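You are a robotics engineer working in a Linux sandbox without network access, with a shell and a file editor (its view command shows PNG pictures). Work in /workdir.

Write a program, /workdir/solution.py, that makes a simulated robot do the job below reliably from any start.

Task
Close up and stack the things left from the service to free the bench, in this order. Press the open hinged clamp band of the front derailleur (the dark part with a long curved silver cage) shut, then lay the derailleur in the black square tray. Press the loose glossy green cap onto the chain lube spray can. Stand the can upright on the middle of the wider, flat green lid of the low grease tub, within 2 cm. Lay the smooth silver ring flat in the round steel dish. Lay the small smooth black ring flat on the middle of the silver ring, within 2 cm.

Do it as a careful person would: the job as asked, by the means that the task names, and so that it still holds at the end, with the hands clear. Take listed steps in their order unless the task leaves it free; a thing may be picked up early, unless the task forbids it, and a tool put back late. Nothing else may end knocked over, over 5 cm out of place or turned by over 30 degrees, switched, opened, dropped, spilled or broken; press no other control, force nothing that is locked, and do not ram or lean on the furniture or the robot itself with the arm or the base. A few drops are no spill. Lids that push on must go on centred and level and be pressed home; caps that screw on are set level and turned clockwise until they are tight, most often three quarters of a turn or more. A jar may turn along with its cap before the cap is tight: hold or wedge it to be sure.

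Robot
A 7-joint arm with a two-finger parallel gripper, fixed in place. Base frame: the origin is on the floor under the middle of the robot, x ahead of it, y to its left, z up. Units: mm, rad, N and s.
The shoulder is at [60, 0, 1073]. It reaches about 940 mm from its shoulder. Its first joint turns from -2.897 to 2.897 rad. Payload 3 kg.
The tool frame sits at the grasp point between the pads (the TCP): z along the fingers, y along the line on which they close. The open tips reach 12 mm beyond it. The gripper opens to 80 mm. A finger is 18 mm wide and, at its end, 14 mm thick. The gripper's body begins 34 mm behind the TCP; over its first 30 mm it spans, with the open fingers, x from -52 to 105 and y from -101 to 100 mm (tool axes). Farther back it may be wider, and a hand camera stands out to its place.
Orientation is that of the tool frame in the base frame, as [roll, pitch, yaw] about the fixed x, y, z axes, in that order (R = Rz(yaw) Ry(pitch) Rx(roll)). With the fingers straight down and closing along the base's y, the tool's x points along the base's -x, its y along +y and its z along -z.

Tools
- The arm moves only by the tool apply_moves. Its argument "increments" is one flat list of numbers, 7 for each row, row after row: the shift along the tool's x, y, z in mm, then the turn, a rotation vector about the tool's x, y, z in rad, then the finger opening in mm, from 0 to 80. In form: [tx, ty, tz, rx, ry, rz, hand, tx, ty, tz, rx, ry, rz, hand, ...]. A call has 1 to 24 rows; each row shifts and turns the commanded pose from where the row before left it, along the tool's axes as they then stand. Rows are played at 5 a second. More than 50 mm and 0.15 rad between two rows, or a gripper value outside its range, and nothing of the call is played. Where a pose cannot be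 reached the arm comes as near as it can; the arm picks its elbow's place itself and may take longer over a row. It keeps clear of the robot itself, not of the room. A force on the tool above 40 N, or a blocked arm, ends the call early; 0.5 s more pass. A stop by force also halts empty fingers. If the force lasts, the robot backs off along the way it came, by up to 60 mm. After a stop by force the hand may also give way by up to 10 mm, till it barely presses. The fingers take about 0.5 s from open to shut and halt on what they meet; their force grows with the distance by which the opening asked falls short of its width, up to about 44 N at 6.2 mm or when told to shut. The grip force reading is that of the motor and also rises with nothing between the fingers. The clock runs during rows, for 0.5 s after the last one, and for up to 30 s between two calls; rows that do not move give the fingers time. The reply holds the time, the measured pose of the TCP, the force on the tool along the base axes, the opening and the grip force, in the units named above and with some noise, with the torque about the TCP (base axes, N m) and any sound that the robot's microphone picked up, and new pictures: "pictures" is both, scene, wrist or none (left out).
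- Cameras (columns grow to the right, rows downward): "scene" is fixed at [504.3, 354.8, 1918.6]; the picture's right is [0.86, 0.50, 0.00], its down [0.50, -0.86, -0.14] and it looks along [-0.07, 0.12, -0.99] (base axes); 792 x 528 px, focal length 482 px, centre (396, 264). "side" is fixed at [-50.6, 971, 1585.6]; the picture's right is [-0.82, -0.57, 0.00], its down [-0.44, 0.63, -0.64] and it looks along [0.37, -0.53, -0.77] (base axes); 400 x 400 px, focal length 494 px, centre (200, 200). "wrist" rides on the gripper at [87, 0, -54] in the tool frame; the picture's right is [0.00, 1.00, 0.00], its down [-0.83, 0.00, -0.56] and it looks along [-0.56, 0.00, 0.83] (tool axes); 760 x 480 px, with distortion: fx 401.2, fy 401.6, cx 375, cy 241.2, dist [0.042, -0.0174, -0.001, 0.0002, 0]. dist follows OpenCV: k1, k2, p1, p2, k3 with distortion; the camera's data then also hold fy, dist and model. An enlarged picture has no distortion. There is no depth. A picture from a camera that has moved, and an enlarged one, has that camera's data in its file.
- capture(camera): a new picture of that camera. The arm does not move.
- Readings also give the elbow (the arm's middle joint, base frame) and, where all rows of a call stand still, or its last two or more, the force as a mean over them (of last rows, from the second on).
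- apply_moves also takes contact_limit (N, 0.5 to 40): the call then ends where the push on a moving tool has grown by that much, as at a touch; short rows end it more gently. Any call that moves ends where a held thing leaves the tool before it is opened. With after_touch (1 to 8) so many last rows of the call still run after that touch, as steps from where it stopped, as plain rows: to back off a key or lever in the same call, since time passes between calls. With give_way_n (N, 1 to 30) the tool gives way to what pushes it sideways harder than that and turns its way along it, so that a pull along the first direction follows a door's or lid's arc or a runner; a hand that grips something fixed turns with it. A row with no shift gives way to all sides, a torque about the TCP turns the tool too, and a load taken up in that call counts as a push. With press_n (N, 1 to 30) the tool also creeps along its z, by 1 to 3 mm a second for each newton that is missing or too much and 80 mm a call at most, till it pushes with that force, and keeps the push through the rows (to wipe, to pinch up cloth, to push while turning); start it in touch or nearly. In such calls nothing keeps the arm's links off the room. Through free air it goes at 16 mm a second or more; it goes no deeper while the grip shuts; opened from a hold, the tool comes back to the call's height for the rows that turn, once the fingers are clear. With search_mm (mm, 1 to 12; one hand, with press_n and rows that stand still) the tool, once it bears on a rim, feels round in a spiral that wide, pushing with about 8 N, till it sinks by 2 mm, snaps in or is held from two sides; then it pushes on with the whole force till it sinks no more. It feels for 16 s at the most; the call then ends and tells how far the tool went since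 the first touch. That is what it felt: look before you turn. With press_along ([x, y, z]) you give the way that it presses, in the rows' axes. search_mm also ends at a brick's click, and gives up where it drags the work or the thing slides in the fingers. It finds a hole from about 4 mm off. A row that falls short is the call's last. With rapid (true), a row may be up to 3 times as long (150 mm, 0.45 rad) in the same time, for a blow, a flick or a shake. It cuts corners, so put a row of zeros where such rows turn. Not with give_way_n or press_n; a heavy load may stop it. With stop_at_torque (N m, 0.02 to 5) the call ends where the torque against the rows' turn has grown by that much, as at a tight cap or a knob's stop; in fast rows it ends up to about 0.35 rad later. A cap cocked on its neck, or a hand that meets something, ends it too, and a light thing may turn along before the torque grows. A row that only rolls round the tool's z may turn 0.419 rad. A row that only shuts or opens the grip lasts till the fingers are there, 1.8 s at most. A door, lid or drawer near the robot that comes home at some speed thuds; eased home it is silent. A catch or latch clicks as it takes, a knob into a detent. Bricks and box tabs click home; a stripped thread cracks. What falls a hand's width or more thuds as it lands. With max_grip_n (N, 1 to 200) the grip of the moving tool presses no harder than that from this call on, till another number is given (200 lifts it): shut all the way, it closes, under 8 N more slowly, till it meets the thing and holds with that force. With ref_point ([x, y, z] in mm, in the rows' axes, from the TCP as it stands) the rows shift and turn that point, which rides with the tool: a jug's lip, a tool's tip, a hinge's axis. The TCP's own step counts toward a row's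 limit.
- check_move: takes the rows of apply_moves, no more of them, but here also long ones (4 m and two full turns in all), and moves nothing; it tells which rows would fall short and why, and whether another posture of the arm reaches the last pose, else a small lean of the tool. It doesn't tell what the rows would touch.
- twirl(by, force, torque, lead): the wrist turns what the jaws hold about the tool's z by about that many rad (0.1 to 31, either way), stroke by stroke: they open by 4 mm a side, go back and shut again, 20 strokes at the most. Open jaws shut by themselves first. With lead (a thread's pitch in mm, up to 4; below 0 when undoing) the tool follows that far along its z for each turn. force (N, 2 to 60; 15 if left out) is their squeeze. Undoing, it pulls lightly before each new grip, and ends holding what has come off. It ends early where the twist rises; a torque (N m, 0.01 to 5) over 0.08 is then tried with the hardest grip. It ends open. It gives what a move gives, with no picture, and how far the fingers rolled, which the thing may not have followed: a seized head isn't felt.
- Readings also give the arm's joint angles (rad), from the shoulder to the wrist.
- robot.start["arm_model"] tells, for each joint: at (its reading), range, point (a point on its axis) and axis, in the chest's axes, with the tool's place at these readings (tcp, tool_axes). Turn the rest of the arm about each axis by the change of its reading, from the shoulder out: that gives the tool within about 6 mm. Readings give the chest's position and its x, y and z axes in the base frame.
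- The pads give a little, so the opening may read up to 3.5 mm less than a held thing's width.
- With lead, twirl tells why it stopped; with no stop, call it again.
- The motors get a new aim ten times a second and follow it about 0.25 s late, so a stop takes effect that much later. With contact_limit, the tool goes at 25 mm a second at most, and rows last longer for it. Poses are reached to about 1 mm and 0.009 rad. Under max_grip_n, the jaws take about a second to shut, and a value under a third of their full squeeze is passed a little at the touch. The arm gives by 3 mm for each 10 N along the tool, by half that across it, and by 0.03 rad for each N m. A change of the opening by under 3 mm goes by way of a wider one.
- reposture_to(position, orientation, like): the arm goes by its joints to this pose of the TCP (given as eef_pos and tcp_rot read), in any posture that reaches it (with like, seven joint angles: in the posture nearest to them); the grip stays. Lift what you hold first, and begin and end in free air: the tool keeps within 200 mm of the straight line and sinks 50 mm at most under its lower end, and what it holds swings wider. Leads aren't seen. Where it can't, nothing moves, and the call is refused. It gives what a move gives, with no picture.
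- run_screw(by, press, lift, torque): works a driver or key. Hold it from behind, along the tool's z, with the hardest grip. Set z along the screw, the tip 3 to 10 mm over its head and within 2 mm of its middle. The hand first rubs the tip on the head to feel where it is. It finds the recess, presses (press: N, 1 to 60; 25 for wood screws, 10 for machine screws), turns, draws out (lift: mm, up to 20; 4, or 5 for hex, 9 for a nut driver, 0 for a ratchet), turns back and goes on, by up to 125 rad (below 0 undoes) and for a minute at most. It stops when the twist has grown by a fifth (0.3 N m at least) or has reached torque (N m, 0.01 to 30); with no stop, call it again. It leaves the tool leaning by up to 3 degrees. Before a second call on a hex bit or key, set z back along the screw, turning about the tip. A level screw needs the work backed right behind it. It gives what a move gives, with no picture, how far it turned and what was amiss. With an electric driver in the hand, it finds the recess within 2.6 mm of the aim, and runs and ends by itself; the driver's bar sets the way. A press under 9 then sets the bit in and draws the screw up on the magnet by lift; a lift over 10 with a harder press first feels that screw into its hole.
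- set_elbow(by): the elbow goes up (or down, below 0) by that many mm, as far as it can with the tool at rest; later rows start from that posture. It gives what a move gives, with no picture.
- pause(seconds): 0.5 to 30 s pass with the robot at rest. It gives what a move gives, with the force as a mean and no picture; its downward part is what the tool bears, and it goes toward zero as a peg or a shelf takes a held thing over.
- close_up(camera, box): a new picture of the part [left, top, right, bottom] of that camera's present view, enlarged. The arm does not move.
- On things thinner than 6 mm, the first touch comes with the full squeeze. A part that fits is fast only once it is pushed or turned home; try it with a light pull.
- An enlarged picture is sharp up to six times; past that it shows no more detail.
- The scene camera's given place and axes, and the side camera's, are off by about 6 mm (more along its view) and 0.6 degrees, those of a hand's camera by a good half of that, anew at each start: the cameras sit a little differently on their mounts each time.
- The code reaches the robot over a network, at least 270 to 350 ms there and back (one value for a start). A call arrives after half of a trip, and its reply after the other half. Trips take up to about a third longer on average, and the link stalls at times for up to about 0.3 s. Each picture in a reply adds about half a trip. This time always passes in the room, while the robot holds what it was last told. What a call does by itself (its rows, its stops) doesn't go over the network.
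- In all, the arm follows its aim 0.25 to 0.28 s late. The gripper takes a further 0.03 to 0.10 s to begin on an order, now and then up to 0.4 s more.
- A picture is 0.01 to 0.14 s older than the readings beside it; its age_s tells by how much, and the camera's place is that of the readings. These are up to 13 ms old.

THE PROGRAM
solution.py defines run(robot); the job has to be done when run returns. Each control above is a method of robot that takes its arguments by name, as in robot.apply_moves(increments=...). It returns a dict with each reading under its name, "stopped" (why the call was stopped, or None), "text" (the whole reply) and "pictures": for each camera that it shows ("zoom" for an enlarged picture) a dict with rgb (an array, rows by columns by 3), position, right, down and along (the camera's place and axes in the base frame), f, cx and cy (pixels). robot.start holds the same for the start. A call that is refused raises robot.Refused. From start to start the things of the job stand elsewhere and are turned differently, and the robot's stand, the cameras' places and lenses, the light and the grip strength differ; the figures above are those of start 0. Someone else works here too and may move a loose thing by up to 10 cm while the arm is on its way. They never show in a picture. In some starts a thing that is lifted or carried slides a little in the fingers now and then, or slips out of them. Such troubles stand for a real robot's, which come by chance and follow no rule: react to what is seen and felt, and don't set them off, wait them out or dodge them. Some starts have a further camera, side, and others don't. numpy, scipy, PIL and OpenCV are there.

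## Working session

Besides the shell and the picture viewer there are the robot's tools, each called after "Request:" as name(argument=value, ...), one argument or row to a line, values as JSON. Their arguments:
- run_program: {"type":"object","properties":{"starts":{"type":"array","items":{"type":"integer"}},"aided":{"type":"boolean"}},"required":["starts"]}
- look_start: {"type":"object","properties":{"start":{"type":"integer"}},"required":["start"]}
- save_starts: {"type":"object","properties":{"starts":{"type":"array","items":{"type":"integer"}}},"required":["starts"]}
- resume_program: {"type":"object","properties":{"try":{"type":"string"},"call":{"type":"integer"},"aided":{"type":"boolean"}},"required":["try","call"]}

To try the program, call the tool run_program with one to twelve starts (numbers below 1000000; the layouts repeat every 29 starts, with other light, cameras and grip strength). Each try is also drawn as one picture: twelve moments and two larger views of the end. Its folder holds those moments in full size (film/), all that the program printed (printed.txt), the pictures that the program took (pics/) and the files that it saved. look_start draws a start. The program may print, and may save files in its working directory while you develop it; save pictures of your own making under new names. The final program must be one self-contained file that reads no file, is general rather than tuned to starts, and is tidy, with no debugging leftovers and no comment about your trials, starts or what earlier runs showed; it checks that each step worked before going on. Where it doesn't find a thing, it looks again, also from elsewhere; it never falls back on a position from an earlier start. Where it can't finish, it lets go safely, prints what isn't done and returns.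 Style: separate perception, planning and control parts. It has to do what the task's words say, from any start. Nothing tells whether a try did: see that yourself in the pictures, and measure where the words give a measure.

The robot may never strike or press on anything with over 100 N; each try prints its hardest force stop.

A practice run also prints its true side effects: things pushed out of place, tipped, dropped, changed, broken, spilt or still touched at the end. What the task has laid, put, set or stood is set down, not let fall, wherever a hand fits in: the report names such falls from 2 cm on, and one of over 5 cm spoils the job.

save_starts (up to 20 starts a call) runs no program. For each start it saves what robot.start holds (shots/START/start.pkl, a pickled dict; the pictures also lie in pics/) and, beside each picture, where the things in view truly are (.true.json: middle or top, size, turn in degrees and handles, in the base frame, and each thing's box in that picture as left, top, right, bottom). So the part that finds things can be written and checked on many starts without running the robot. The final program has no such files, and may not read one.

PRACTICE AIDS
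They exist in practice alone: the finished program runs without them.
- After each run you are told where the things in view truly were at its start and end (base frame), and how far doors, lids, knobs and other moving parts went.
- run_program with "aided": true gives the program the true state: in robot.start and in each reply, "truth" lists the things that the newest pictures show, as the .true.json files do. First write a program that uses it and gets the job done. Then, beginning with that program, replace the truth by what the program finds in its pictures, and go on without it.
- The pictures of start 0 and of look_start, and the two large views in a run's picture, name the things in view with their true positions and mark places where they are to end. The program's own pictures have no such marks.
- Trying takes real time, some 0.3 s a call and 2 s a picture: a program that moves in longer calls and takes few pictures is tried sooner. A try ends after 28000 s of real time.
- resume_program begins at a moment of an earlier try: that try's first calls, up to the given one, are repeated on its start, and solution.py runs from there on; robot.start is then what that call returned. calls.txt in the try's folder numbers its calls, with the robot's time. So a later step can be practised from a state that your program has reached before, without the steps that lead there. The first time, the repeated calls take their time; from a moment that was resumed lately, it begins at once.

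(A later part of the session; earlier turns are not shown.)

Request:
run_program(
  starts=[18,19,20,21,22,23,24,25,26,27,28,8],
  aided=true,
)

```text
start 18: the program ran to its end; ended at 452 s after 181 calls; force stops 0; side effects: none; picture: runs/019_start18/film.png
truly, at the start (base frame, mm): derailleur clamp band middle [622.0, -94.0, 798.0], turned to 100.0 degrees (shut 0.0, open 100.0); front derailleur middle [661.0, -72.0, 778.0], turned -23.0 degrees; gear tray top [708.0, -276.0, 763.0], turned -6.0 degrees; chain lube can middle [470.0, 571.0, 841.0], turned -88.0 degrees; grease tub lid middle [645.0, 410.0, 802.0], turned -90.0 degrees; headset cup middle [476.0, 66.0, 766.0], turned 44.0 degrees; parts dish top [605.0, 240.0, 774.0], turned -90.0 degrees; headset spacer middle [483.0, 270.0, 765.0], turned 31.0 degrees; derailleur cage middle [686.0, -99.0, 802.0], slid to -0.0 (shut 0.0, open 12.0); derailleur cable arm middle [722.0, -9.0, 798.0], turned to -0.0 degrees (shut 0.0, open 25.0)
truly, at the end (base frame, mm): derailleur clamp band middle [713.0, -253.0, 790.0], turned to -0.0 degrees (shut 0.0, open 100.0); front derailleur middle [696.0, -275.0, 782.0], turned -127.0 degrees; gear tray top [708.0, -276.0, 763.0], turned -6.0 degrees; chain lube can middle [644.0, 410.0, 890.0], turned -104.0 degrees; grease tub lid middle [645.0, 410.0, 802.0], turned -90.0 degrees; headset cup middle [603.0, 241.0, 780.0], turned 44.0 degrees; parts dish top [605.0, 240.0, 774.0], turned -90.0 degrees; headset spacer middle [604.0, 246.0, 791.0], turned 16.0 degrees; lid middle [644.0, 410.0, 962.0], turned -90.0 degrees; grease tub middle [645.0, 410.0, 782.0], turned -90.0 degrees; steel parts dish middle [605.0,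 240.0, 781.0], turned -90.0 degrees; tyre lever middle [798.0, 412.0, 764.0], turned -6.0 degrees; tyre lever middle [804.0, 448.0, 764.0], turned 1.0 degrees; bell lever middle [776.0, 567.0, 777.0], turned to -0.0 degrees (shut 0.0, open 20.0); tyre lever middle [810.0, 485.0, 764.0], turned 8.0 degrees; bicycle bell middle [824.0, 585.0, 782.0], turned -70.0 degrees
truly, parts that move: derailleur clamp band turns from 0 (shut) to 100 (open) degrees: 100 at the start, -0 to 100 on the way, -0 at the end; derailleur cage slides from 0 (shut) to 12 (open) mm: -0 at the start, -0 to -0 on the way, -0 at the end; derailleur cable arm turns from 0 (shut) to 25 (open) degrees: -0 at the start, -0 to -0 on the way, -0 at the end; left pedal spindle turns from 0 (shut) to 360 (open) degrees: -0 at the start, -0 to -0 on the way, -0 at the end; bell lever turns from 0 (shut) to 20 (open) degrees: -0 at the start, -0 to -0 on the way, -0 at the end; kickstand foot slides from 0 (shut) to 40 (open) mm: 0 at the start, 0 to 0 on the way, 0 at the end; kickstand lock collar turns from 0 (shut) to 180 (open) degrees: -0 at the start, -0 to -0 on the way, -0 at the end
All steps are done.

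start 19: the program ran to its end; ended at 452 s after 197 calls; force stops 0; side effects: none; picture: runs/019_start19/film.png
truly, at the start (base frame, mm): derailleur clamp band middle [362.0, -510.0, 798.0], turned to 100.0 degrees (shut 0.0, open 100.0); front derailleur middle [394.0, -540.0, 778.0], turned -94.0 degrees; gear tray top [281.0, -726.0, 763.0], turned 54.0 degrees; chain lube can middle [808.0, 127.0, 841.0], turned 178.0 degrees; grease tub lid middle [711.0, -201.0, 802.0], turned -135.0 degrees; headset cup middle [416.0, -402.0, 766.0], turned -96.0 degrees; parts dish top [456.0, -261.0, 774.0], turned 144.0 degrees; headset spacer middle [320.0, -353.0, 765.0], turned -173.0 degrees; lid middle [601.0, -120.0, 783.0], turned -135.0 degrees; steel parts dish middle [456.0, -261.0, 781.0], turned 144.0 degrees; grease tub middle [711.0, -201.0, 782.0], turned -135.0 degrees
truly, at the end (base frame, mm): derailleur clamp band middle [268.0, -706.0, 790.0], turned to 0.1 degrees (shut 0.0, open 100.0); front derailleur middle [279.0, -731.0, 782.0], turned -66.0 degrees; gear tray top [281.0, -728.0, 763.0], turned 54.0 degrees; chain lube can middle [713.0, -202.0, 890.0], turned 147.0 degrees; grease tub lid middle [711.0, -201.0, 802.0], turned -135.0 degrees; headset cup middle [456.0, -260.0, 780.0], turned -81.0 degrees; parts dish top [456.0, -261.0, 774.0], turned 144.0 degrees; headset spacer middle [456.0, -259.0, 791.0], turned -158.0 degrees; lid middle [713.0, -202.0, 962.0], turned -136.0 degrees; grease tub middle [711.0, -201.0, 782.0], turned -135.0 degrees; tyre lever middle [820.0, -308.0, 764.0], turned -51.0 degrees; tyre lever middle [850.0, -286.0, 764.0], turned -44.0 degrees; tyre lever middle [880.0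, -264.0, 764.0], turned -37.0 degrees; bell lever middle [915.0, -183.0, 777.0], turned to -0.0 degrees (shut 0.0, open 20.0); left pedal middle [679.0, -424.0, 772.0], turned -123.0 degrees; steel parts dish middle [456.0, -261.0, 781.0], turned 144.0 degrees
truly, parts that move: derailleur clamp band turns from 0 (shut) to 100 (open) degrees: 100 at the start, -0 to 100 on the way, 0.1 at the end; bell lever turns from 0 (shut) to 20 (open) degrees: -0 at the start, -0 to -0 on the way, -0 at the end; left pedal spindle turns from 0 (shut) to 360 (open) degrees: -0 at the start, -0 to -0 on the way, -0 at the end; derailleur cage slides from 0 (shut) to 12 (open) mm: -0 at the start, -0 to -0 on the way, -0 at the end; derailleur cable arm turns from 0 (shut) to 25 (open) degrees: -0 at the start, -0 to -0 on the way, -0 at the end; kickstand foot slides from 0 (shut) to 40 (open) mm: 0 at the start, 0 to 0 on the way, 0 at the end; kickstand lock collar turns from 0 (shut) to 180 (open) degrees: -0 at the start, -0 to -0 on the way, -0 at the end; right pedal spindle turns from 0 (shut) to 360 (open) degrees: -0 at the start, -0 to -0 on the way, -0 at the end
All steps are done.

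start 20: the program ran to its end; ended at 440 s after 194 calls; force stops 0; side effects: none; picture: runs/019_start20/film.png
truly, at the start (base frame, mm): derailleur clamp band middle [549.0, 399.0, 798.0], turned to 100.0 degrees (shut 0.0, open 100.0); front derailleur middle [581.0, 430.0, 778.0], turned -8.0 degrees; gear tray top [739.0, 325.0, 763.0], turned -41.0 degrees; chain lube can middle [49.0, 690.0, 841.0], turned 146.0 degrees; grease tub lid middle [237.0, 746.0, 802.0], turned -45.0 degrees; headset cup middle [481.0, 542.0, 766.0], turned 149.0 degrees; parts dish top [357.0, 599.0, 774.0], turned 34.0 degrees; headset spacer middle [407.0, 374.0, 765.0], turned 54.0 degrees; lid middle [155.0, 636.0, 783.0], turned -45.0 degrees; steel parts dish middle [357.0, 599.0, 781.0], turned 34.0 degrees; grease tub middle [237.0, 746.0, 782.0], turned -45.0 degrees
truly, at the end (base frame, mm): derailleur clamp band middle [726.0, 335.0, 790.0], turned to -0.0 degrees (shut 0.0, open 100.0); front derailleur middle [752.0, 344.0, 782.0], turned 19.0 degrees; gear tray top [740.0, 325.0, 763.0], turned -41.0 degrees; chain lube can middle [236.0, 748.0, 890.0], turned 131.0 degrees; grease tub lid middle [237.0, 746.0, 802.0], turned -45.0 degrees; headset cup middle [358.0, 599.0, 780.0], turned 164.0 degrees; parts dish top [357.0, 599.0, 774.0], turned 34.0 degrees; headset spacer middle [358.0, 600.0, 791.0], turned 70.0 degrees; lid middle [236.0, 748.0, 962.0], turned -45.0 degrees; grease tub middle [237.0, 746.0, 782.0], turned -45.0 degrees; steel parts dish middle [357.0, 599.0, 781.0], turned 34.0 degrees; tyre lever middle [343.0, 856.0, 764.0], turned 39.0 degrees; tyre lever middle [321.0, 886.0, 764.0], turned 46.0 degrees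; tyre lever middle [300.0, 916.0, 764.0], turned 53.0 degrees; bell lever middle [218.0, 950.0, 777.0], turned to -0.0 degrees (shut 0.0, open 20.0); left pedal middle [459.0, 714.0, 772.0], turned -33.0 degrees
truly, parts that move: derailleur clamp band turns from 0 (shut) to 100 (open) degrees: 100 at the start, -0 to 100 on the way, -0 at the end; derailleur cage slides from 0 (shut) to 12 (open) mm: -0 at the start, -0 to -0 on the way, -0 at the end; derailleur cable arm turns from 0 (shut) to 25 (open) degrees: -0 at the start, -0 to -0 on the way, -0 at the end; left pedal spindle turns from 0 (shut) to 360 (open) degrees: -0 at the start, -0 to -0 on the way, -0 at the end; kickstand foot slides from 0 (shut) to 40 (open) mm: 0 at the start, 0 to 0 on the way, 0 at the end; kickstand lock collar turns from 0 (shut) to 180 (open) degrees: -0 at the start, -0 to -0 on the way, -0 at the end; bell lever turns from 0 (shut) to 20 (open) degrees: -0 at the start, -0 to -0 on the way, -0 at the end; right pedal spindle turns from 0 (shut) to 360 (open) degrees: -0 at the start, -0 to -0 on the way, -0 at the end
All steps are done.

start 21: the program ran to its end; ended at 508 s after 222 calls; force stops 0; side effects: none; picture: runs/019_start21/film.png
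truly, at the start (base frame, mm): derailleur clamp band middle [636.0, 207.0, 798.0], turned to 100.0 degrees (shut 0.0, open 100.0); front derailleur middle [679.0, 216.0, 778.0], turned -40.0 degrees; gear tray top [857.0, 174.0, 763.0], turned 125.0 degrees; chain lube can middle [108.0, 746.0, 841.0], turned 31.0 degrees; grease tub lid middle [343.0, 569.0, 802.0], turned -45.0 degrees; headset cup middle [550.0, 337.0, 766.0], turned -132.0 degrees; parts dish top [392.0, 392.0, 774.0], turned -141.0 degrees; headset spacer middle [580.0, 146.0, 765.0], turned 4.0 degrees; derailleur cage middle [695.0, 183.0, 802.0], slid to -0.0 (shut 0.0, open 12.0)
truly, at the end (base frame, mm): derailleur clamp band middle [817.0, 179.0, 790.0], turned to 0.0 degrees (shut 0.0, open 100.0); front derailleur middle [844.0, 177.0, 782.0], turned -6.0 degrees; gear tray top [857.0, 174.0, 763.0], turned 125.0 degrees; chain lube can middle [343.0, 571.0, 890.0], turned 1.0 degrees; grease tub lid middle [343.0, 569.0, 802.0], turned -45.0 degrees; headset cup middle [390.0, 392.0, 780.0], turned -120.0 degrees; parts dish top [392.0, 392.0, 774.0], turned -141.0 degrees; headset spacer middle [390.0, 391.0, 791.0], turned 35.0 degrees; lid middle [343.0, 571.0, 962.0], turned -45.0 degrees; grease tub middle [343.0, 569.0, 782.0], turned -45.0 degrees; steel parts dish middle [392.0, 392.0, 781.0], turned -141.0 degrees; tyre lever middle [450.0, 679.0, 764.0], turned 39.0 degrees; tyre lever middle [428.0, 709.0, 764.0], turned 46.0 degrees; bell lever middle [324.0, 773.0, 777.0], turned to -0.0 degrees (shut 0.0, open 20.0); tyre lever middle [406.0, 739.0, 764.0], turned 53.0 degrees; left pedal middle [566.0, 537.0, 772.0], turned -33.0 degrees
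truly, parts that move: derailleur clamp band turns from 0 (shut) to 100 (open) degrees: 100 at the start, -0 to 100 on the way, 0 at the end; derailleur cage slides from 0 (shut) to 12 (open) mm: -0 at the start, -0 to -0 on the way, -0 at the end; derailleur cable arm turns from 0 (shut) to 25 (open) degrees: -0 at the start, -0 to -0 on the way, -0 at the end; left pedal spindle turns from 0 (shut) to 360 (open) degrees: -0 at the start, -0 to -0 on the way, -0 at the end; kickstand foot slides from 0 (shut) to 40 (open) mm: 0 at the start, 0 to 0 on the way, 0 at the end; bell lever turns from 0 (shut) to 20 (open) degrees: -0 at the start, -0 to -0 on the way, -0 at the end; lamp key slides from 0 (shut) to 2 (open) mm: -0 at the start, -0 to -0 on the way, -0 at the end; right pedal spindle turns from 0 (shut) to 360 (open) degrees: -0 at the start, -0 to -0 on the way, -0 at the end
lay the silver ring in the dish: stopped in row 14: the held thing left the tool; the commanded pose is now the measured one
All steps are done.

start 22: the program ran to its end; ended at 451 s after 189 calls; force stops 0; side effects: none; picture: runs/019_start22/film.png
truly, at the start (base frame, mm): derailleur clamp band middle [686.0, -60.0, 798.0], turned to 100.0 degrees (shut 0.0, open 100.0); front derailleur middle [727.0, -77.0, 778.0], turned -74.0 degrees; gear tray top [765.0, -307.0, 763.0], turned -116.0 degrees; chain lube can middle [544.0, 648.0, 841.0], turned 155.0 degrees; grease tub lid middle [695.0, 360.0, 802.0], turned -90.0 degrees; headset cup middle [548.0, -53.0, 766.0], turned 136.0 degrees; parts dish top [653.0, 157.0, 774.0], turned -86.0 degrees; headset spacer middle [521.0, 109.0, 765.0], turned -127.0 degrees; derailleur cage middle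 [723.0, -113.0, 802.0], slid to -0.0 (shut 0.0, open 12.0); steel parts dish middle [653.0, 157.0, 781.0], turned -86.0 degrees; jockey wheel middle [724.0, -240.0, 767.0], turned -16.0 degrees; derailleur cable arm middle [815.0, -85.0, 798.0], turned to -0.0 degrees (shut 0.0, open 25.0); jockey wheel middle [699.0, -306.0, 767.0], turned 4.0 degrees
truly, at the end (base frame, mm): derailleur clamp band middle [765.0, -289.0, 790.0], turned to -0.0 degrees (shut 0.0, open 100.0); front derailleur middle [780.0, -312.0, 782.0], turned -56.0 degrees; gear tray top [765.0, -307.0, 763.0], turned -116.0 degrees; chain lube can middle [696.0, 359.0, 890.0], turned 126.0 degrees; grease tub lid middle [695.0, 360.0, 802.0], turned -90.0 degrees; headset cup middle [653.0, 156.0, 780.0], turned 151.0 degrees; parts dish top [653.0, 157.0, 774.0], turned -86.0 degrees; headset spacer middle [654.0, 157.0, 791.0], turned -126.0 degrees; lid middle [696.0, 359.0, 962.0], turned 76.0 degrees; grease tub middle [695.0, 360.0, 782.0], turned -90.0 degrees; tyre lever middle [848.0, 362.0, 764.0], turned -6.0 degrees; tyre lever middle [854.0, 398.0, 764.0], turned 1.0 degrees; steel parts dish middle [653.0, 157.0, 781.0], turned -86.0 degrees; bell lever middle [826.0, 517.0, 777.0], turned to -0.0 degrees (shut 0.0, open 20.0); tyre lever middle [860.0, 435.0, 764.0], turned 8.0 degrees; bicycle bell middle [874.0, 535.0, 782.0], turned -70.0 degrees
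truly, parts that move: derailleur clamp band turns from 0 (shut) to 100 (open) degrees: 100 at the start, -0 to 100 on the way, -0 at the end; derailleur cage slides from 0 (shut) to 12 (open) mm: -0 at the start, -0 to -0 on the way, -0 at the end; derailleur cable arm turns from 0 (shut) to 25 (open) degrees: -0 at the start, -0 to -0 on the way, -0 at the end; left pedal spindle turns from 0 (shut) to 360 (open) degrees: -0 at the start, -0 to -0 on the way, -0 at the end; bell lever turns from 0 (shut) to 20 (open) degrees: -0 at the start, -0 to -0 on the way, -0 at the end; kickstand foot slides from 0 (shut) to 40 (open) mm: 0 at the start, 0 to 0 on the way, 0 at the end; kickstand lock collar turns from 0 (shut) to 180 (open) degrees: -0 at the start, -0 to -0 on the way, -0 at the end; lamp key slides from 0 (shut) to 2 (open) mm: -0 at the start, -0 to -0 on the way, -0 at the end
All steps are done.

start 23: the program ran to its end; ended at 478 s after 203 calls; force stops 0; side effects: none; picture: runs/019_start23/film.png
truly, at the start (base frame, mm): derailleur clamp band middle [601.0, -84.0, 798.0], turned to 100.0 degrees (shut 0.0, open 100.0); front derailleur middle [631.0, -115.0, 778.0], turned -98.0 degrees; gear tray top [758.0, -302.0, 763.0], turned -89.0 degrees; chain lube can middle [539.0, 701.0, 841.0], turned -20.0 degrees; grease tub lid middle [695.0, 410.0, 802.0], turned -90.0 degrees; headset cup middle [654.0, 20.0, 766.0], turned -100.0 degrees; parts dish top [655.0, 240.0, 774.0], turned -90.0 degrees; headset spacer middle [559.0, 113.0, 765.0], turned -95.0 degrees; lid middle [560.0, 390.0, 783.0], turned -90.0 degrees; steel parts dish middle [655.0, 240.0, 781.0], turned -90.0 degrees
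truly, at the end (base frame, mm): derailleur clamp band middle [783.0, -280.0, 790.0], turned to 0.0 degrees (shut 0.0, open 100.0); front derailleur middle [769.0, -303.0, 782.0], turned -121.0 degrees; gear tray top [758.0, -302.0, 763.0], turned -89.0 degrees; chain lube can middle [697.0, 412.0, 890.0], turned -50.0 degrees; grease tub lid middle [695.0, 410.0, 802.0], turned -90.0 degrees; headset cup middle [654.0, 240.0, 780.0], turned -84.0 degrees; parts dish top [655.0, 240.0, 774.0], turned -90.0 degrees; headset spacer middle [654.0, 240.0, 791.0], turned -80.0 degrees; lid middle [697.0, 412.0, 962.0], turned -30.0 degrees; grease tub middle [695.0, 410.0, 782.0], turned -90.0 degrees; steel parts dish middle [655.0, 240.0, 781.0], turned -90.0 degrees; tyre lever middle [848.0, 412.0, 764.0], turned -6.0 degrees; tyre lever middle [854.0, 449.0, 764.0], turned 1.0 degrees; bell lever middle [826.0, 568.0, 777.0], turned to -0.0 degrees (shut 0.0, open 20.0); tyre lever middle [860.0, 485.0, 764.0], turned 8.0 degrees; bicycle bell middle [874.0, 585.0, 782.0], turned -70.0 degrees
truly, parts that move: derailleur clamp band turns from 0 (shut) to 100 (open) degrees: 100 at the start, -0 to 100 on the way, 0 at the end; derailleur cage slides from 0 (shut) to 12 (open) mm: -0 at the start, -0 to -0 on the way, -0 at the end; derailleur cable arm turns from 0 (shut) to 25 (open) degrees: -0 at the start, -0 to -0 on the way, -0 at the end; kickstand foot slides from 0 (shut) to 40 (open) mm: 0 at the start, 0 to 0 on the way, 0 at the end; kickstand lock collar turns from 0 (shut) to 180 (open) degrees: -0 at the start, -0 to -0 on the way, -0 at the end; left pedal spindle turns from 0 (shut) to 360 (open) degrees: -0 at the start, -0 to -0 on the way, -0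 at the end; bell lever turns from 0 (shut) to 20 (open) degrees: -0 at the start, -0 to -0 on the way, -0 at the end; lamp key slides from 0 (shut) to 2 (open) mm: -0 at the start, -0 to -0 on the way, -0 at the end
All steps are done.

start 24: the program ran to its end; ended at 423 s after 179 calls; force stops 0; side effects: none; picture: runs/019_start24/film.png
truly, at the start (base frame, mm): derailleur clamp band middle [593.0, 147.0, 798.0], turned to 100.0 degrees (shut 0.0, open 100.0); front derailleur middle [614.0, 186.0, 778.0], turned 11.0 degrees; gear tray top [835.0, 72.0, 763.0], turned -145.0 degrees; chain lube can middle [123.0, 704.0, 841.0], turned -109.0 degrees; grease tub lid middle [272.0, 499.0, 802.0], turned -45.0 degrees; headset cup middle [474.0, 88.0, 766.0], turned 80.0 degrees; parts dish top [396.0, 355.0, 774.0], turned -139.0 degrees; headset spacer middle [351.0, 176.0, 765.0], turned 128.0 degrees; lid middle [191.0, 389.0, 783.0], turned -45.0 degrees; grease tub middle [272.0, 499.0, 782.0], turned -45.0 degrees; steel parts dish middle [396.0, 355.0, 781.0], turned -139.0 degrees
truly, at the end (base frame, mm): derailleur clamp band middle [815.0, 57.0, 790.0], turned to 0.0 degrees (shut 0.0, open 100.0); front derailleur middle [842.0, 63.0, 782.0], turned 15.0 degrees; gear tray top [835.0, 72.0, 763.0], turned -145.0 degrees; chain lube can middle [273.0, 499.0, 890.0], turned -124.0 degrees; grease tub lid middle [272.0, 499.0, 802.0], turned -45.0 degrees; headset cup middle [397.0, 355.0, 780.0], turned 109.0 degrees; parts dish top [396.0, 355.0, 774.0], turned -139.0 degrees; headset spacer middle [397.0, 355.0, 791.0], turned 143.0 degrees; lid middle [273.0, 499.0, 962.0], turned -45.0 degrees; grease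 tub middle [272.0, 499.0, 782.0], turned -45.0 degrees; steel parts dish middle [396.0, 355.0, 781.0], turned -139.0 degrees; tyre lever middle [379.0, 608.0, 764.0], turned 39.0 degrees; tyre lever middle [357.0, 638.0, 764.0], turned 46.0 degrees; tyre lever middle [335.0, 668.0, 764.0], turned 53.0 degrees; bell lever middle [253.0, 703.0, 777.0], turned to -0.0 degrees (shut 0.0, open 20.0); left pedal middle [495.0, 467.0, 772.0], turned -33.0 degrees
truly, parts that move: derailleur clamp band turns from 0 (shut) to 100 (open) degrees: 100 at the start, -0 to 100 on the way, 0 at the end; derailleur cable arm turns from 0 (shut) to 25 (open) degrees: -0 at the start, -0 to -0 on the way, -0 at the end; derailleur cage slides from 0 (shut) to 12 (open) mm: -0 at the start, -0 to -0 on the way, -0 at the end; left pedal spindle turns from 0 (shut) to 360 (open) degrees: -0 at the start, -0 to -0 on the way, -0 at the end; kickstand foot slides from 0 (shut) to 40 (open) mm: 0 at the start, 0 to 0 on the way, 0 at the end; kickstand lock collar turns from 0 (shut) to 180 (open) degrees: -0 at the start, -0 to -0 on the way, -0 at the end; right pedal spindle turns from 0 (shut) to 360 (open) degrees: -0 at the start, -0 to -0 on the way, -0 at the end; bell lever turns from 0 (shut) to 20 (open) degrees: -0 at the start, -0 to -0 on the way, -0 at the end
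All steps are done.

start 25: the program ran to its end; ended at 480 s after 191 calls; force stops 0; side effects: none; picture: runs/019_start25/film.png
truly, at the start (base frame, mm): derailleur clamp band middle [718.0, -81.0, 798.0], turned to 100.0 degrees (shut 0.0, open 100.0); front derailleur middle [691.0, -47.0, 778.0], turned 76.0 degrees; gear tray top [791.0, -240.0, 763.0], turned 170.0 degrees; chain lube can middle [662.0, 670.0, 841.0], turned 161.0 degrees; grease tub lid middle [695.0, 460.0, 802.0], turned -90.0 degrees; headset cup middle [510.0, 153.0, 766.0], turned 78.0 degrees; parts dish top [674.0, 294.0, 774.0], turned -21.0 degrees; headset spacer middle [505.0, 71.0, 765.0], turned -1.0 degrees; derailleur cable arm middle [619.0, 4.0, 798.0], turned to -0.0 degrees (shut 0.0, open 25.0); derailleur cage middle [713.0, -17.0, 802.0], slid to -0.0 (shut 0.0, open 12.0)
truly, at the end (base frame, mm): derailleur clamp band middle [763.0, -269.0, 790.0], turned to 0.0 degrees (shut 0.0, open 100.0); front derailleur middle [784.0, -252.0, 782.0], turned 40.0 degrees; gear tray top [791.0, -240.0, 763.0], turned 170.0 degrees; chain lube can middle [695.0, 459.0, 890.0], turned 116.0 degrees; grease tub lid middle [695.0, 460.0, 802.0], turned -90.0 degrees; headset cup middle [675.0, 296.0, 780.0], turned 47.0 degrees; parts dish top [674.0, 294.0, 774.0], turned -21.0 degrees; headset spacer middle [675.0, 296.0, 791.0], turned 14.0 degrees; lid middle [695.0, 459.0, 962.0], turned -31.0 degrees; grease tub middle [695.0, 460.0, 782.0], turned -90.0 degrees; steel parts dish middle [674.0, 294.0, 781.0], turned -21.0 degrees; left pedal middle [830.0, 280.0, 772.0], turned -78.0 degrees; tyre lever middle [848.0, 462.0, 764.0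], turned -6.0 degrees; tyre lever middle [854.0, 499.0, 764.0], turned 1.0 degrees; tyre lever middle [860.0, 535.0, 764.0], turned 8.0 degrees; worn brake pad middle [826.0, 157.0, 765.0], turned -100.0 degrees
truly, parts that move: derailleur clamp band turns from 0 (shut) to 100 (open) degrees: 100 at the start, -0 to 100 on the way, 0 at the end; derailleur cable arm turns from 0 (shut) to 25 (open) degrees: -0 at the start, -0 to -0 on the way, -0 at the end; derailleur cage slides from 0 (shut) to 12 (open) mm: -0 at the start, -0 to -0 on the way, -0 at the end; kickstand foot slides from 0 (shut) to 40 (open) mm: 0 at the start, 0 to 0 on the way, 0 at the end; kickstand lock collar turns from 0 (shut) to 180 (open) degrees: -0 at the start, -0 to -0 on the way, -0 at the end; left pedal spindle turns from 0 (shut) to 360 (open) degrees: -0 at the start, -0 to -0 on the way, -0 at the end; bell lever turns from 0 (shut) to 20 (open) degrees: -0 at the start, -0 to -0 on the way, -0 at the end; lamp key slides from 0 (shut) to 2 (open) mm: -0 at the start, -0 to -0 on the way, -0 at the end
All steps are done.

start 26: the program ran to its end; ended at 479 s after 197 calls; force stops 0; side effects: none; picture: runs/019_start26/film.png
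truly, at the start (base frame, mm): derailleur clamp band middle [698.0, 3.0, 798.0], turned to 100.0 degrees (shut 0.0, open 100.0); front derailleur middle [686.0, 46.0, 778.0], turned 53.0 degrees; gear tray top [757.0, -248.0, 763.0], turned 97.0 degrees; chain lube can middle [692.0, 608.0, 841.0], turned -125.0 degrees; grease tub lid middle [695.0, 410.0, 802.0], turned -90.0 degrees; headset cup middle [524.0, 136.0, 766.0], turned 113.0 degrees; parts dish top [655.0, 240.0, 774.0], turned -90.0 degrees; headset spacer middle [546.0, -67.0, 765.0], turned 6.0 degrees; derailleur cable arm middle [640.0, 121.0, 798.0], turned to -0.0 degrees (shut 0.0, open 25.0); lid middle [560.0, 390.0, 783.0], turned -90.0 degrees; steel parts dish middle [655.0, 240.0, 781.0], turned -90.0 degrees; derailleur cage middle [719.0, 64.0, 802.0], slid to -0.0 (shut 0.0, open 12.0)
truly, at the end (base frame, mm): derailleur clamp band middle [730.0, -250.0, 790.0], turned to 0.1 degrees (shut 0.0, open 100.0); front derailleur middle [755.0, -260.0, 782.0], turned -23.0 degrees; gear tray top [758.0, -248.0, 763.0], turned 97.0 degrees; chain lube can middle [695.0, 409.0, 890.0], turned -156.0 degrees; grease tub lid middle [695.0, 410.0, 802.0], turned -90.0 degrees; headset cup middle [656.0, 240.0, 780.0], turned 155.0 degrees; parts dish top [655.0, 240.0, 774.0], turned -90.0 degrees; headset spacer middle [655.0, 239.0, 791.0], turned 36.0 degrees; lid middle [695.0, 409.0, 962.0], turned -32.0 degrees; grease tub middle [695.0, 410.0, 782.0], turned -90.0 degrees; steel parts dish middle [655.0, 240.0, 781.0], turned -90.0 degrees; tyre lever middle [848.0, 412.0, 764.0], turned -6.0 degrees; tyre lever middle [854.0, 448.0, 764.0], turned 1.0 degrees; left pedal middle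 [830.0, 230.0, 772.0], turned -78.0 degrees; tyre lever middle [860.0, 485.0, 764.0], turned 8.0 degrees; bell lever middle [826.0, 567.0, 777.0], turned to -0.0 degrees (shut 0.0, open 20.0)
truly, parts that move: derailleur clamp band turns from 0 (shut) to 100 (open) degrees: 100 at the start, -0 to 100 on the way, 0.1 at the end; derailleur cable arm turns from 0 (shut) to 25 (open) degrees: -0 at the start, -0 to -0 on the way, -0 at the end; derailleur cage slides from 0 (shut) to 12 (open) mm: -0 at the start, -0 to -0 on the way, -0 at the end; left pedal spindle turns from 0 (shut) to 360 (open) degrees: -0 at the start, -0 to -0 on the way, -0 at the end; right pedal spindle turns from 0 (shut) to 360 (open) degrees: -0 at the start, -0 to -0 on the way, -0 at the end; kickstand foot slides from 0 (shut) to 40 (open) mm: 0 at the start, 0 to 0 on the way, 0 at the end; kickstand lock collar turns from 0 (shut) to 180 (open) degrees: -0 at the start, -0 to -0 on the way, -0 at the end; bell lever turns from 0 (shut) to 20 (open) degrees: -0 at the start, -0 to -0 on the way, -0 at the end
All steps are done.

start 27: the program ran to its end; ended at 478 s after 197 calls; force stops 0; side effects: lubricant can tipped; picture: runs/019_start27/film.png
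truly, at the start (base frame, mm): derailleur clamp band middle [557.0, 464.0, 798.0], turned to 100.0 degrees (shut 0.0, open 100.0); front derailleur middle [513.0, 467.0, 778.0], turned 125.0 degrees; gear tray top [730.0, 352.0, 763.0], turned -64.0 degrees; chain lube can middle [75.0, 752.0, 841.0], turned -54.0 degrees; grease tub lid middle [201.0, 781.0, 802.0], turned -45.0 degrees; headset cup middle [416.0, 544.0, 766.0], turned 69.0 degrees; parts dish top [297.0, 649.0, 774.0], turned 133.0 degrees; headset spacer middle [378.0, 432.0, 765.0], turned -124.0 degrees; lid middle [120.0, 672.0, 783.0], turned -45.0 degrees
truly, at the end (base frame, mm): derailleur clamp band middle [734.0, 338.0, 790.0], turned to 0.0 degrees (shut 0.0, open 100.0); front derailleur middle [731.0, 365.0, 782.0], turned 96.0 degrees; gear tray top [730.0, 352.0, 763.0], turned -64.0 degrees; chain lube can middle [65.0, 683.0, 793.0], turned 144.0 degrees; grease tub lid middle [202.0, 779.0, 802.0], turned -44.0 degrees; headset cup middle [416.0, 544.0, 766.0], turned 69.0 degrees; parts dish top [297.0, 649.0, 774.0], turned 133.0 degrees; headset spacer middle [378.0, 432.0, 765.0], turned -124.0 degrees
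truly, parts that move: derailleur clamp band turns from 0 (shut) to 100 (open) degrees: 100 at the start, -0 to 100 on the way, 0 at the end; derailleur cable arm turns from 0 (shut) to 25 (open) degrees: -0 at the start, -0 to -0 on the way, -0 at the end; derailleur cage slides from 0 (shut) to 12 (open) mm: -0 at the start, -0 to -0 on the way, -0 at the end; left pedal spindle turns from 0 (shut) to 360 (open) degrees: -0 at the start, -0 to -0 on the way, -0 at the end; kickstand foot slides from 0 (shut) to 40 (open) mm: 0 at the start, 0 to 0 on the way, 0 at the end; kickstand lock collar turns from 0 (shut) to 180 (open) degrees: -0 at the start, -0 to -0 on the way, -0 at the end; bell lever turns from 0 (shut) to 20 (open) degrees: -0 at the start, -0 to -0 on the way, -0 at the end; right pedal spindle turns from 0 (shut) to 360 (open) degrees: -0 at the start, -0 to -0 on the way, -0 at the end
stand the can on the grease tub: stopped in row 12: the held thing left the tool; the commanded pose is now the measured one
Stopping: the capped spray can was not found
Not done: stand the can on the grease tub; lay the silver ring in the dish; lay the black ring on the silver ring

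start 28: the program ran to its end; ended at 514 s after 212 calls; force stops 0; side effects: none; picture: runs/019_start28/film.png
truly, at the start (base frame, mm): derailleur clamp band middle [564.0, -28.0, 798.0], turned to 100.0 degrees (shut 0.0, open 100.0); front derailleur middle [609.0, -28.0, 778.0], turned -52.0 degrees; gear tray top [741.0, -290.0, 763.0], turned 170.0 degrees; chain lube can middle [497.0, 724.0, 841.0], turned -81.0 degrees; grease tub lid middle [645.0, 410.0, 802.0], turned -90.0 degrees; headset cup middle [459.0, 34.0, 766.0], turned 11.0 degrees; parts dish top [549.0, 231.0, 774.0], turned -117.0 degrees; headset spacer middle [551.0, 91.0, 765.0], turned -3.0 degrees; lid middle [510.0, 390.0, 783.0], turned -90.0 degrees; steel parts dish middle [549.0, 231.0, 781.0], turned -117.0 degrees; grease tub middle [645.0, 410.0, 782.0], turned -90.0 degrees
truly, at the end (base frame, mm): derailleur clamp band middle [716.0, -287.0, 790.0], turned to -0.0 degrees (shut 0.0, open 100.0); front derailleur middle [740.0, -300.0, 782.0], turned -30.0 degrees; gear tray top [741.0, -290.0, 763.0], turned 170.0 degrees; chain lube can middle [646.0, 411.0, 890.0], turned -110.0 degrees; grease tub lid middle [645.0, 410.0, 802.0], turned -90.0 degrees; headset cup middle [548.0, 231.0, 780.0], turned 15.0 degrees; parts dish top [549.0, 231.0, 774.0], turned -117.0 degrees; headset spacer middle [550.0, 231.0, 791.0], turned 11.0 degrees; lid middle [646.0, 411.0, 962.0], turned -43.0 degrees; grease tub middle [645.0, 410.0, 782.0], turned -90.0 degrees; steel parts dish middle [549.0, 231.0, 781.0], turned -117.0 degrees; tyre lever middle [798.0, 412.0, 764.0], turned -6.0 degrees; tyre lever middle [804.0, 448.0, 764.0], turned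 1.0 degrees; tyre lever middle [810.0, 485.0, 764.0], turned 8.0 degrees; bell lever middle [776.0, 567.0, 777.0], turned to -0.0 degrees (shut 0.0, open 20.0); left pedal middle [780.0, 230.0, 772.0], turned -78.0 degrees
truly, parts that move: derailleur clamp band turns from 0 (shut) to 100 (open) degrees: 100 at the start, -0 to 100 on the way, -0 at the end; derailleur cage slides from 0 (shut) to 12 (open) mm: -0 at the start, -0 to -0 on the way, -0 at the end; derailleur cable arm turns from 0 (shut) to 25 (open) degrees: -0 at the start, -0 to -0 on the way, -0 at the end; left pedal spindle turns from 0 (shut) to 360 (open) degrees: -0 at the start, -0 to -0 on the way, -0 at the end; kickstand foot slides from 0 (shut) to 40 (open) mm: 0 at the start, 0 to 0 on the way, 0 at the end; kickstand lock collar turns from 0 (shut) to 180 (open) degrees: -0 at the start, -0 to -0 on the way, -0 at the end; right pedal spindle turns from 0 (shut) to 360 (open) degrees: -0 at the start, -0 to -0 on the way, -0 at the end; bell lever turns from 0 (shut) to 20 (open) degrees: -0 at the start, -0 to -0 on the way, -0 at the end
lay the silver ring in the dish: stopped in row 15: the held thing left the tool; the commanded pose is now the measured one
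All steps are done.

start 8: the program ran to its end; ended at 527 s after 216 calls; force stops 0; side effects: none; picture: runs/019_start8/film.png
truly, at the start (base frame, mm): derailleur clamp band middle [650.0, 343.0, 798.0], turned to 100.0 degrees (shut 0.0, open 100.0); front derailleur middle [643.0, 299.0, 778.0], turned -151.0 degrees; gear tray top [835.0, 213.0, 763.0], turned -145.0 degrees; chain lube can middle [101.0, 786.0, 841.0], turned 116.0 degrees; grease tub lid middle [272.0, 640.0, 802.0], turned -45.0 degrees; headset cup middle [437.0, 269.0, 766.0], turned 65.0 degrees; parts dish top [436.0, 460.0, 774.0], turned -146.0 degrees; headset spacer middle [347.0, 357.0, 765.0], turned 33.0 degrees; lid middle [191.0, 530.0, 783.0], turned -45.0 degrees; steel parts dish middle [436.0, 460.0, 781.0], turned -146.0 degrees; grease tub middle [272.0, 640.0, 782.0], turned -45.0 degrees; left pedal middle [495.0, 608.0, 772.0], turned -33.0 degrees; left pedal spindle middle [542.0, 578.0, 772.0], turned to -0.0 degrees (shut 0.0, open 360.0)
truly, at the end (base frame, mm): derailleur clamp band middle [817.0, 198.0, 790.0], turned to -0.0 degrees (shut 0.0, open 100.0); front derailleur middle [844.0, 205.0, 782.0], turned 15.0 degrees; gear tray top [835.0, 213.0, 763.0], turned -145.0 degrees; chain lube can middle [273.0, 641.0, 890.0], turned 102.0 degrees; grease tub lid middle [272.0, 640.0, 802.0], turned -45.0 degrees; headset cup middle [437.0, 460.0, 780.0], turned 78.0 degrees; parts dish top [436.0, 460.0, 774.0], turned -146.0 degrees; headset spacer middle [347.0, 357.0, 765.0], turned 33.0 degrees; steel parts dish middle [436.0, 460.0, 781.0], turned -146.0 degrees; lid middle [273.0, 641.0, 962.0], turned 123.0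 degrees; worn brake pad middle [579.0, 518.0, 765.0], turned -55.0 degrees; left pedal middle [495.0, 608.0, 772.0], turned -33.0 degrees; left pedal spindle middle [542.0, 578.0, 772.0], turned to -0.0 degrees (shut 0.0, open 360.0); grease tub middle [272.0, 640.0, 782.0], turned -45.0 degrees; new brake pad middle [622.0, 559.0, 765.0], turned -46.0 degrees; 16-tooth sprocket middle [665.0, 438.0, 761.0], turned -45.0 degrees
truly, parts that move: derailleur clamp band turns from 0 (shut) to 100 (open) degrees: 100 at the start, -0 to 100 on the way, -0 at the end; left pedal spindle turns from 0 (shut) to 360 (open) degrees: -0 at the start, -0 to -0 on the way, -0 at the end; derailleur cage slides from 0 (shut) to 12 (open) mm: -0 at the start, -0 to -0 on the way, -0 at the end; right pedal spindle turns from 0 (shut) to 360 (open) degrees: -0 at the start, -0 to -0 on the way, -0 at the end; derailleur cable arm turns from 0 (shut) to 25 (open) degrees: -0 at the start, -0 to -0 on the way, -0 at the end; kickstand foot slides from 0 (shut) to 40 (open) mm: 0 at the start, 0 to 0 on the way, 0 at the end; kickstand lock collar turns from 0 (shut) to 180 (open) degrees: -0 at the start, -0 to -0 on the way, -0 at the end; bell lever turns from 0 (shut) to 20 (open) degrees: -0 at the start, -0 to -0 on the way, -0 at the end
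lay the black ring on the silver ring: the arm cannot both take and place the black ring
lay the black ring on the silver ring: the arm cannot both take and place the black ring
lay the black ring on the silver ring: the arm cannot both take and place the black ring
lay the black ring on the silver ring: the arm cannot both take and place the black ring
lay the black ring on the silver ring: the arm cannot both take and place the black ring
lay the black ring on the silver ring: the arm cannot both take and place the black ring
Not done: lay the black ring on the silver ring
```

```bash
cd /workdir && ls && ls runs | tail -20 && python dev/sum.py 019 | cut -c1-190 | head -150
```

```text
dev
pics
runs
shots
solution.py
src
start0
view
014_start5
014_start9
015_start9
016_start11
016_start15
016_start5
016_start9
018_start17
019_start18
019_start19
019_start20
019_start21
019_start22
019_start23
019_start24
019_start25
019_start26
019_start27
019_start28
019_start8
== 019_start18
#16    170 calibrate ('[0.2 4.3 -3.5]', '[0.0040 -0.0051 0.0018]', '762.12')
#19    174 #19 set_e 0 t67 [601.4 -68.1 1030.5] F [0.5 -0.2 0.3] op 80.1 out of reach, approached as far as the arm can: row 1
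#68    349 #68 set_e 0 t202 [447.3 557.8 1023.7] F [0.7 0.6 0.3] op 25.8 out of reach, approached as far as the arm can: row 1
#83    380 seen spray can [474.6 570.8 762.1] yaw 0 tilt 0 match 0.75 share 0.62 err [4.6 -0.2]
== 019_start19
#20    199 calibrate ('[-2.0 -0.2 -4.5]', '[-0.0007 0.0046 -0.0033]', '760.91')
#141   477 #141 set_e 0 t339 [414.0 -400.7 1025.1] F [0.3 -0.5 -0.3] op 58.0 out of reach, approached as far as the arm can: row 1
== 019_start20
#3     150 #3 set_e 0 t35 [350.4 358.5 1024.8] F [0.9 -0.4 1.1] op 80.2 out of reach, approached as far as the arm can: row 1
== 019_start21
#54    291 seen black tray [861.7 177.5 760.2] yaw 125 tilt 0 match 0.88 share 0.29 err [4.7 3.5]
#131   445 TRUTH-MOVED headset cup [496.0, 367.0, 766.0] -143.0 tilt 0 was [550.0, 337.0, 766.0]
#150   477 #150 apply 14 7.0 t353 [392.6 391.3 798.8] F [-0.5 -0.4 0.1] op 0.1 STOP stopped in row 14: the held thing left the tool; the commanded pose is now the measured one | HELD true-to
#150   477 PRINT lay the silver ring in the dish: stopped in row 14: the held thing left the tool; the commanded pose is now the measured one
== 019_start22
#20    187 #20 set_e 0 t72 [657.3 -84.4 1026.2] F [-0.6 0.3 0.6] op 80.4 out of reach, approached as far as the arm can: row 1
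#54    313 band truth 3.4
== 019_start23
#3     172 #3 set_e 0 t39 [599.7 -85.5 1025.5] F [0.4 0.6 -0.7] op 80.2 out of reach, approached as far as the arm can: row 1
#70    369 seen spray can [539.2 701.1 760.3] yaw 0 tilt 0 match 0.68 share 1.00 err [0.2 0.1]
#195   589 #195 set_e 0 t457 [778.4 -200.9 1025.5] F [-0.1 -0.3 0.1] op 49.0 out of reach, approached as far as the arm can: row 1
== 019_start24
#3     141 #3 set_e 0 t35 [550.7 190.3 1024.3] F [0.5 -0.2 -0.5] op 80.2 out of reach, approached as far as the arm can: row 1
#20    176 calibrate ('[-0.0 1.5 -3.8]', '[0.0010 -0.0025 0.0000]', '760.60')
== 019_start25
#95    462 #95 set_e 0 t269 [661.2 670.6 1027.2] F [0.7 0.6 0.1] op 79.5 out of reach, approached as far as the arm can: row 1
#128   535 #128 set_e 0 t344 [695.9 461.0 1041.8] F [0.0 -0.4 -0.4] op 79.7 out of reach, approached as far as the arm can: row 1
== 019_start26
#67    357 seen spray can [693.4 610.8 759.5] yaw 0 tilt 0 match 0.67 share 1.00 err [1.4 2.8]
== 019_start27
#4     159 #4 set_e 0 t38 [330.7 416.1 1024.5] F [0.2 -0.1 0.5] op 79.9 out of reach, approached as far as the arm can: row 1
#112   452 #112 apply 12 t286 [190.8 766.6 994.0] F [0.0 0.3 -0.4] op 0.0 STOP stopped in row 12: the held thing left the tool; the commanded pose is now the measured one heard: thud | HELD 
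#112   452 TRUTH-MOVED lid [65.0, 594.0, 793.0] -36.0 tilt 90 was [74.0, 752.0, 980.0]
#112   452 PRINT stand the can on the grease tub: stopped in row 12: the held thing left the tool; the commanded pose is now the measured one
#113   454 #113 pause 0 t289 [190.8 766.6 994.2] F [0.1 0.6 -0.2] op 0.0 | HELD true-tool [-164 -66 179] true-belief [-125 -83 -129] tilt 90/0
#113   454 TRUTH-MOVED lid [23.0, 625.0, 792.0] 144.0 tilt 90 was [65.0, 594.0, 793.0]
#118   465 NOT seen capped spray can
#123   491 #123 set_e 0 t322 [710.8 -180.5 1026.3] F [-0.3 0.1 -0.6] op 0.0 out of reach, approached as far as the arm can: row 1
#131   511 #131 set_e 0 t344 [15.9 675.3 1030.4] F [0.1 -1.1 -0.2] op 0.0 out of reach, approached as far as the arm can: row 1
#136   518 NOT seen capped spray can
#141   531 NOT seen capped spray can
#144   541 NOT seen capped spray can
#148   549 NOT seen capped spray can
#151   553 NOT seen capped spray can
#155   559 NOT seen capped spray can
#159   565 NOT seen capped spray can
#162   570 NOT seen capped spray can
#167   577 NOT seen capped spray can
#170   581 NOT seen capped spray can
#173   585 NOT seen capped spray can
#176   589 NOT seen capped spray can
#179   592 NOT seen capped spray can
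#183   596 NOT seen capped spray can
#186   600 NOT seen capped spray can
#189   603 NOT seen capped spray can
== 019_start28
#3     164 #3 set_e 0 t36 [560.5 12.6 1025.6] F [-0.3 0.0 0.3] op 80.0 out of reach, approached as far as the arm can: row 1
#50    325 #50 apply 22 t158 [709.3 -297.5 849.1] F [0.0 0.4 -1.4] op 15.9 | HELD true-tool [-13 -28 6] true-belief [1 -2 -1] tilt 4/1
#50    325 band truth 3.4
#145   520 #145 apply 15 t373 [549.2 231.4 860.8] F [0.4 -1.6 0.6] op 0.1 STOP stopped in row 15: the held thing left the tool; the commanded pose is now the measured one | HELD true-tool [6
#145   520 PRINT lay the silver ring in the dish: stopped in row 15: the held thing left the tool; the commanded pose is now the measured one
#205   620 #205 set_e 0 t495 [650.5 -254.0 1026.2] F [0.4 0.3 -1.2] op 49.1 out of reach, approached as far as the arm can: row 1
== 019_start8
#55    319 band truth 2.8
#87    399 #87 apply 11 t244 [192.6 529.6 972.5] F [-1.0 -0.5 -0.1] op 64.6 | HELD true-tool [-1 0 10] true-belief [-0 0 -8] tilt 1/0
#91    411 held green cap shift [-0.8 -0.3 8.1] turn 0.000 match 0.47 -> 0.90
#163   539 NOT seen black ring
#166   558 NOT seen black ring
#169   567 NOT seen black ring
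#173   576 seen black ring [157.0 936.4 759.9] yaw 0 tilt 0 match 0.65 share 1.00 err [-190.0 579.4]
#173   577 PRINT lay the black ring on the silver ring: the arm cannot both take and place the black ring
#177   584 seen silver ring [437.5 460.2 773.1] yaw 0 tilt 0 match 0.64 share 1.00 err [0.5 0.2]
#177   585 seen silver ring [437.5 460.3 773.1] yaw 0 tilt 0 match 0.64 share 1.00 err [0.5 0.3]
#181   591 seen black ring [156.9 935.8 759.9] yaw 0 tilt 0 match 0.76 share 1.00 err [-190.1 578.8]
#181   591 PRINT lay the black ring on the silver ring: the arm cannot both take and place the black ring
#185   599 seen silver ring [437.6 459.9 773.1] yaw 0 tilt 0 match 0.67 share 1.00 err [0.6 -0.1]
#185   602 seen silver ring [437.6 459.9 773.1] yaw 0 tilt 0 match 0.67 share 1.00 err [0.6 -0.1]
#189   608 seen black ring [157.2 935.4 759.9] yaw 0 tilt 0 match 0.77 share 1.00 err [-189.8 578.4]
#189   609 PRINT lay the black ring on the silver ring: the arm cannot both take and place the black ring
#193   616 seen silver ring [437.7 460.0 773.1] yaw 0 tilt 0 match 0.63 share 1.00 err [0.7 -0.0]
#193   616 seen silver ring [437.7 460.0 773.1] yaw 0 tilt 0 match 0.63 share 1.00 err [0.7 -0.0]
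#196   622 seen black ring [157.3 936.1 759.9] yaw 0 tilt 0 match 0.78 share 1.00 err [-189.7 579.1]
#196   622 PRINT lay the black ring on the silver ring: the arm cannot both take and place the black ring
#203   636 seen black ring [157.4 935.9 759.9] yaw 0 tilt 0 match 0.76 share 1.00 err [-189.6 578.9]
#203   637 PRINT lay the black ring on the silver ring: the arm cannot both take and place the black ring
#208   644 seen silver ring [437.4 460.0 773.1] yaw 0 tilt 0 match 0.64 share 1.00 err [0.4 0.0]
#208   645 seen silver ring [437.4 460.0 773.1] yaw 0 tilt 0 match 0.64 share 1.00 err [0.4 0.0]
#211   650 seen black ring [157.7 936.2 759.9] yaw 0 tilt 0 match 0.76 share 1.00 err [-189.3 579.2]
```

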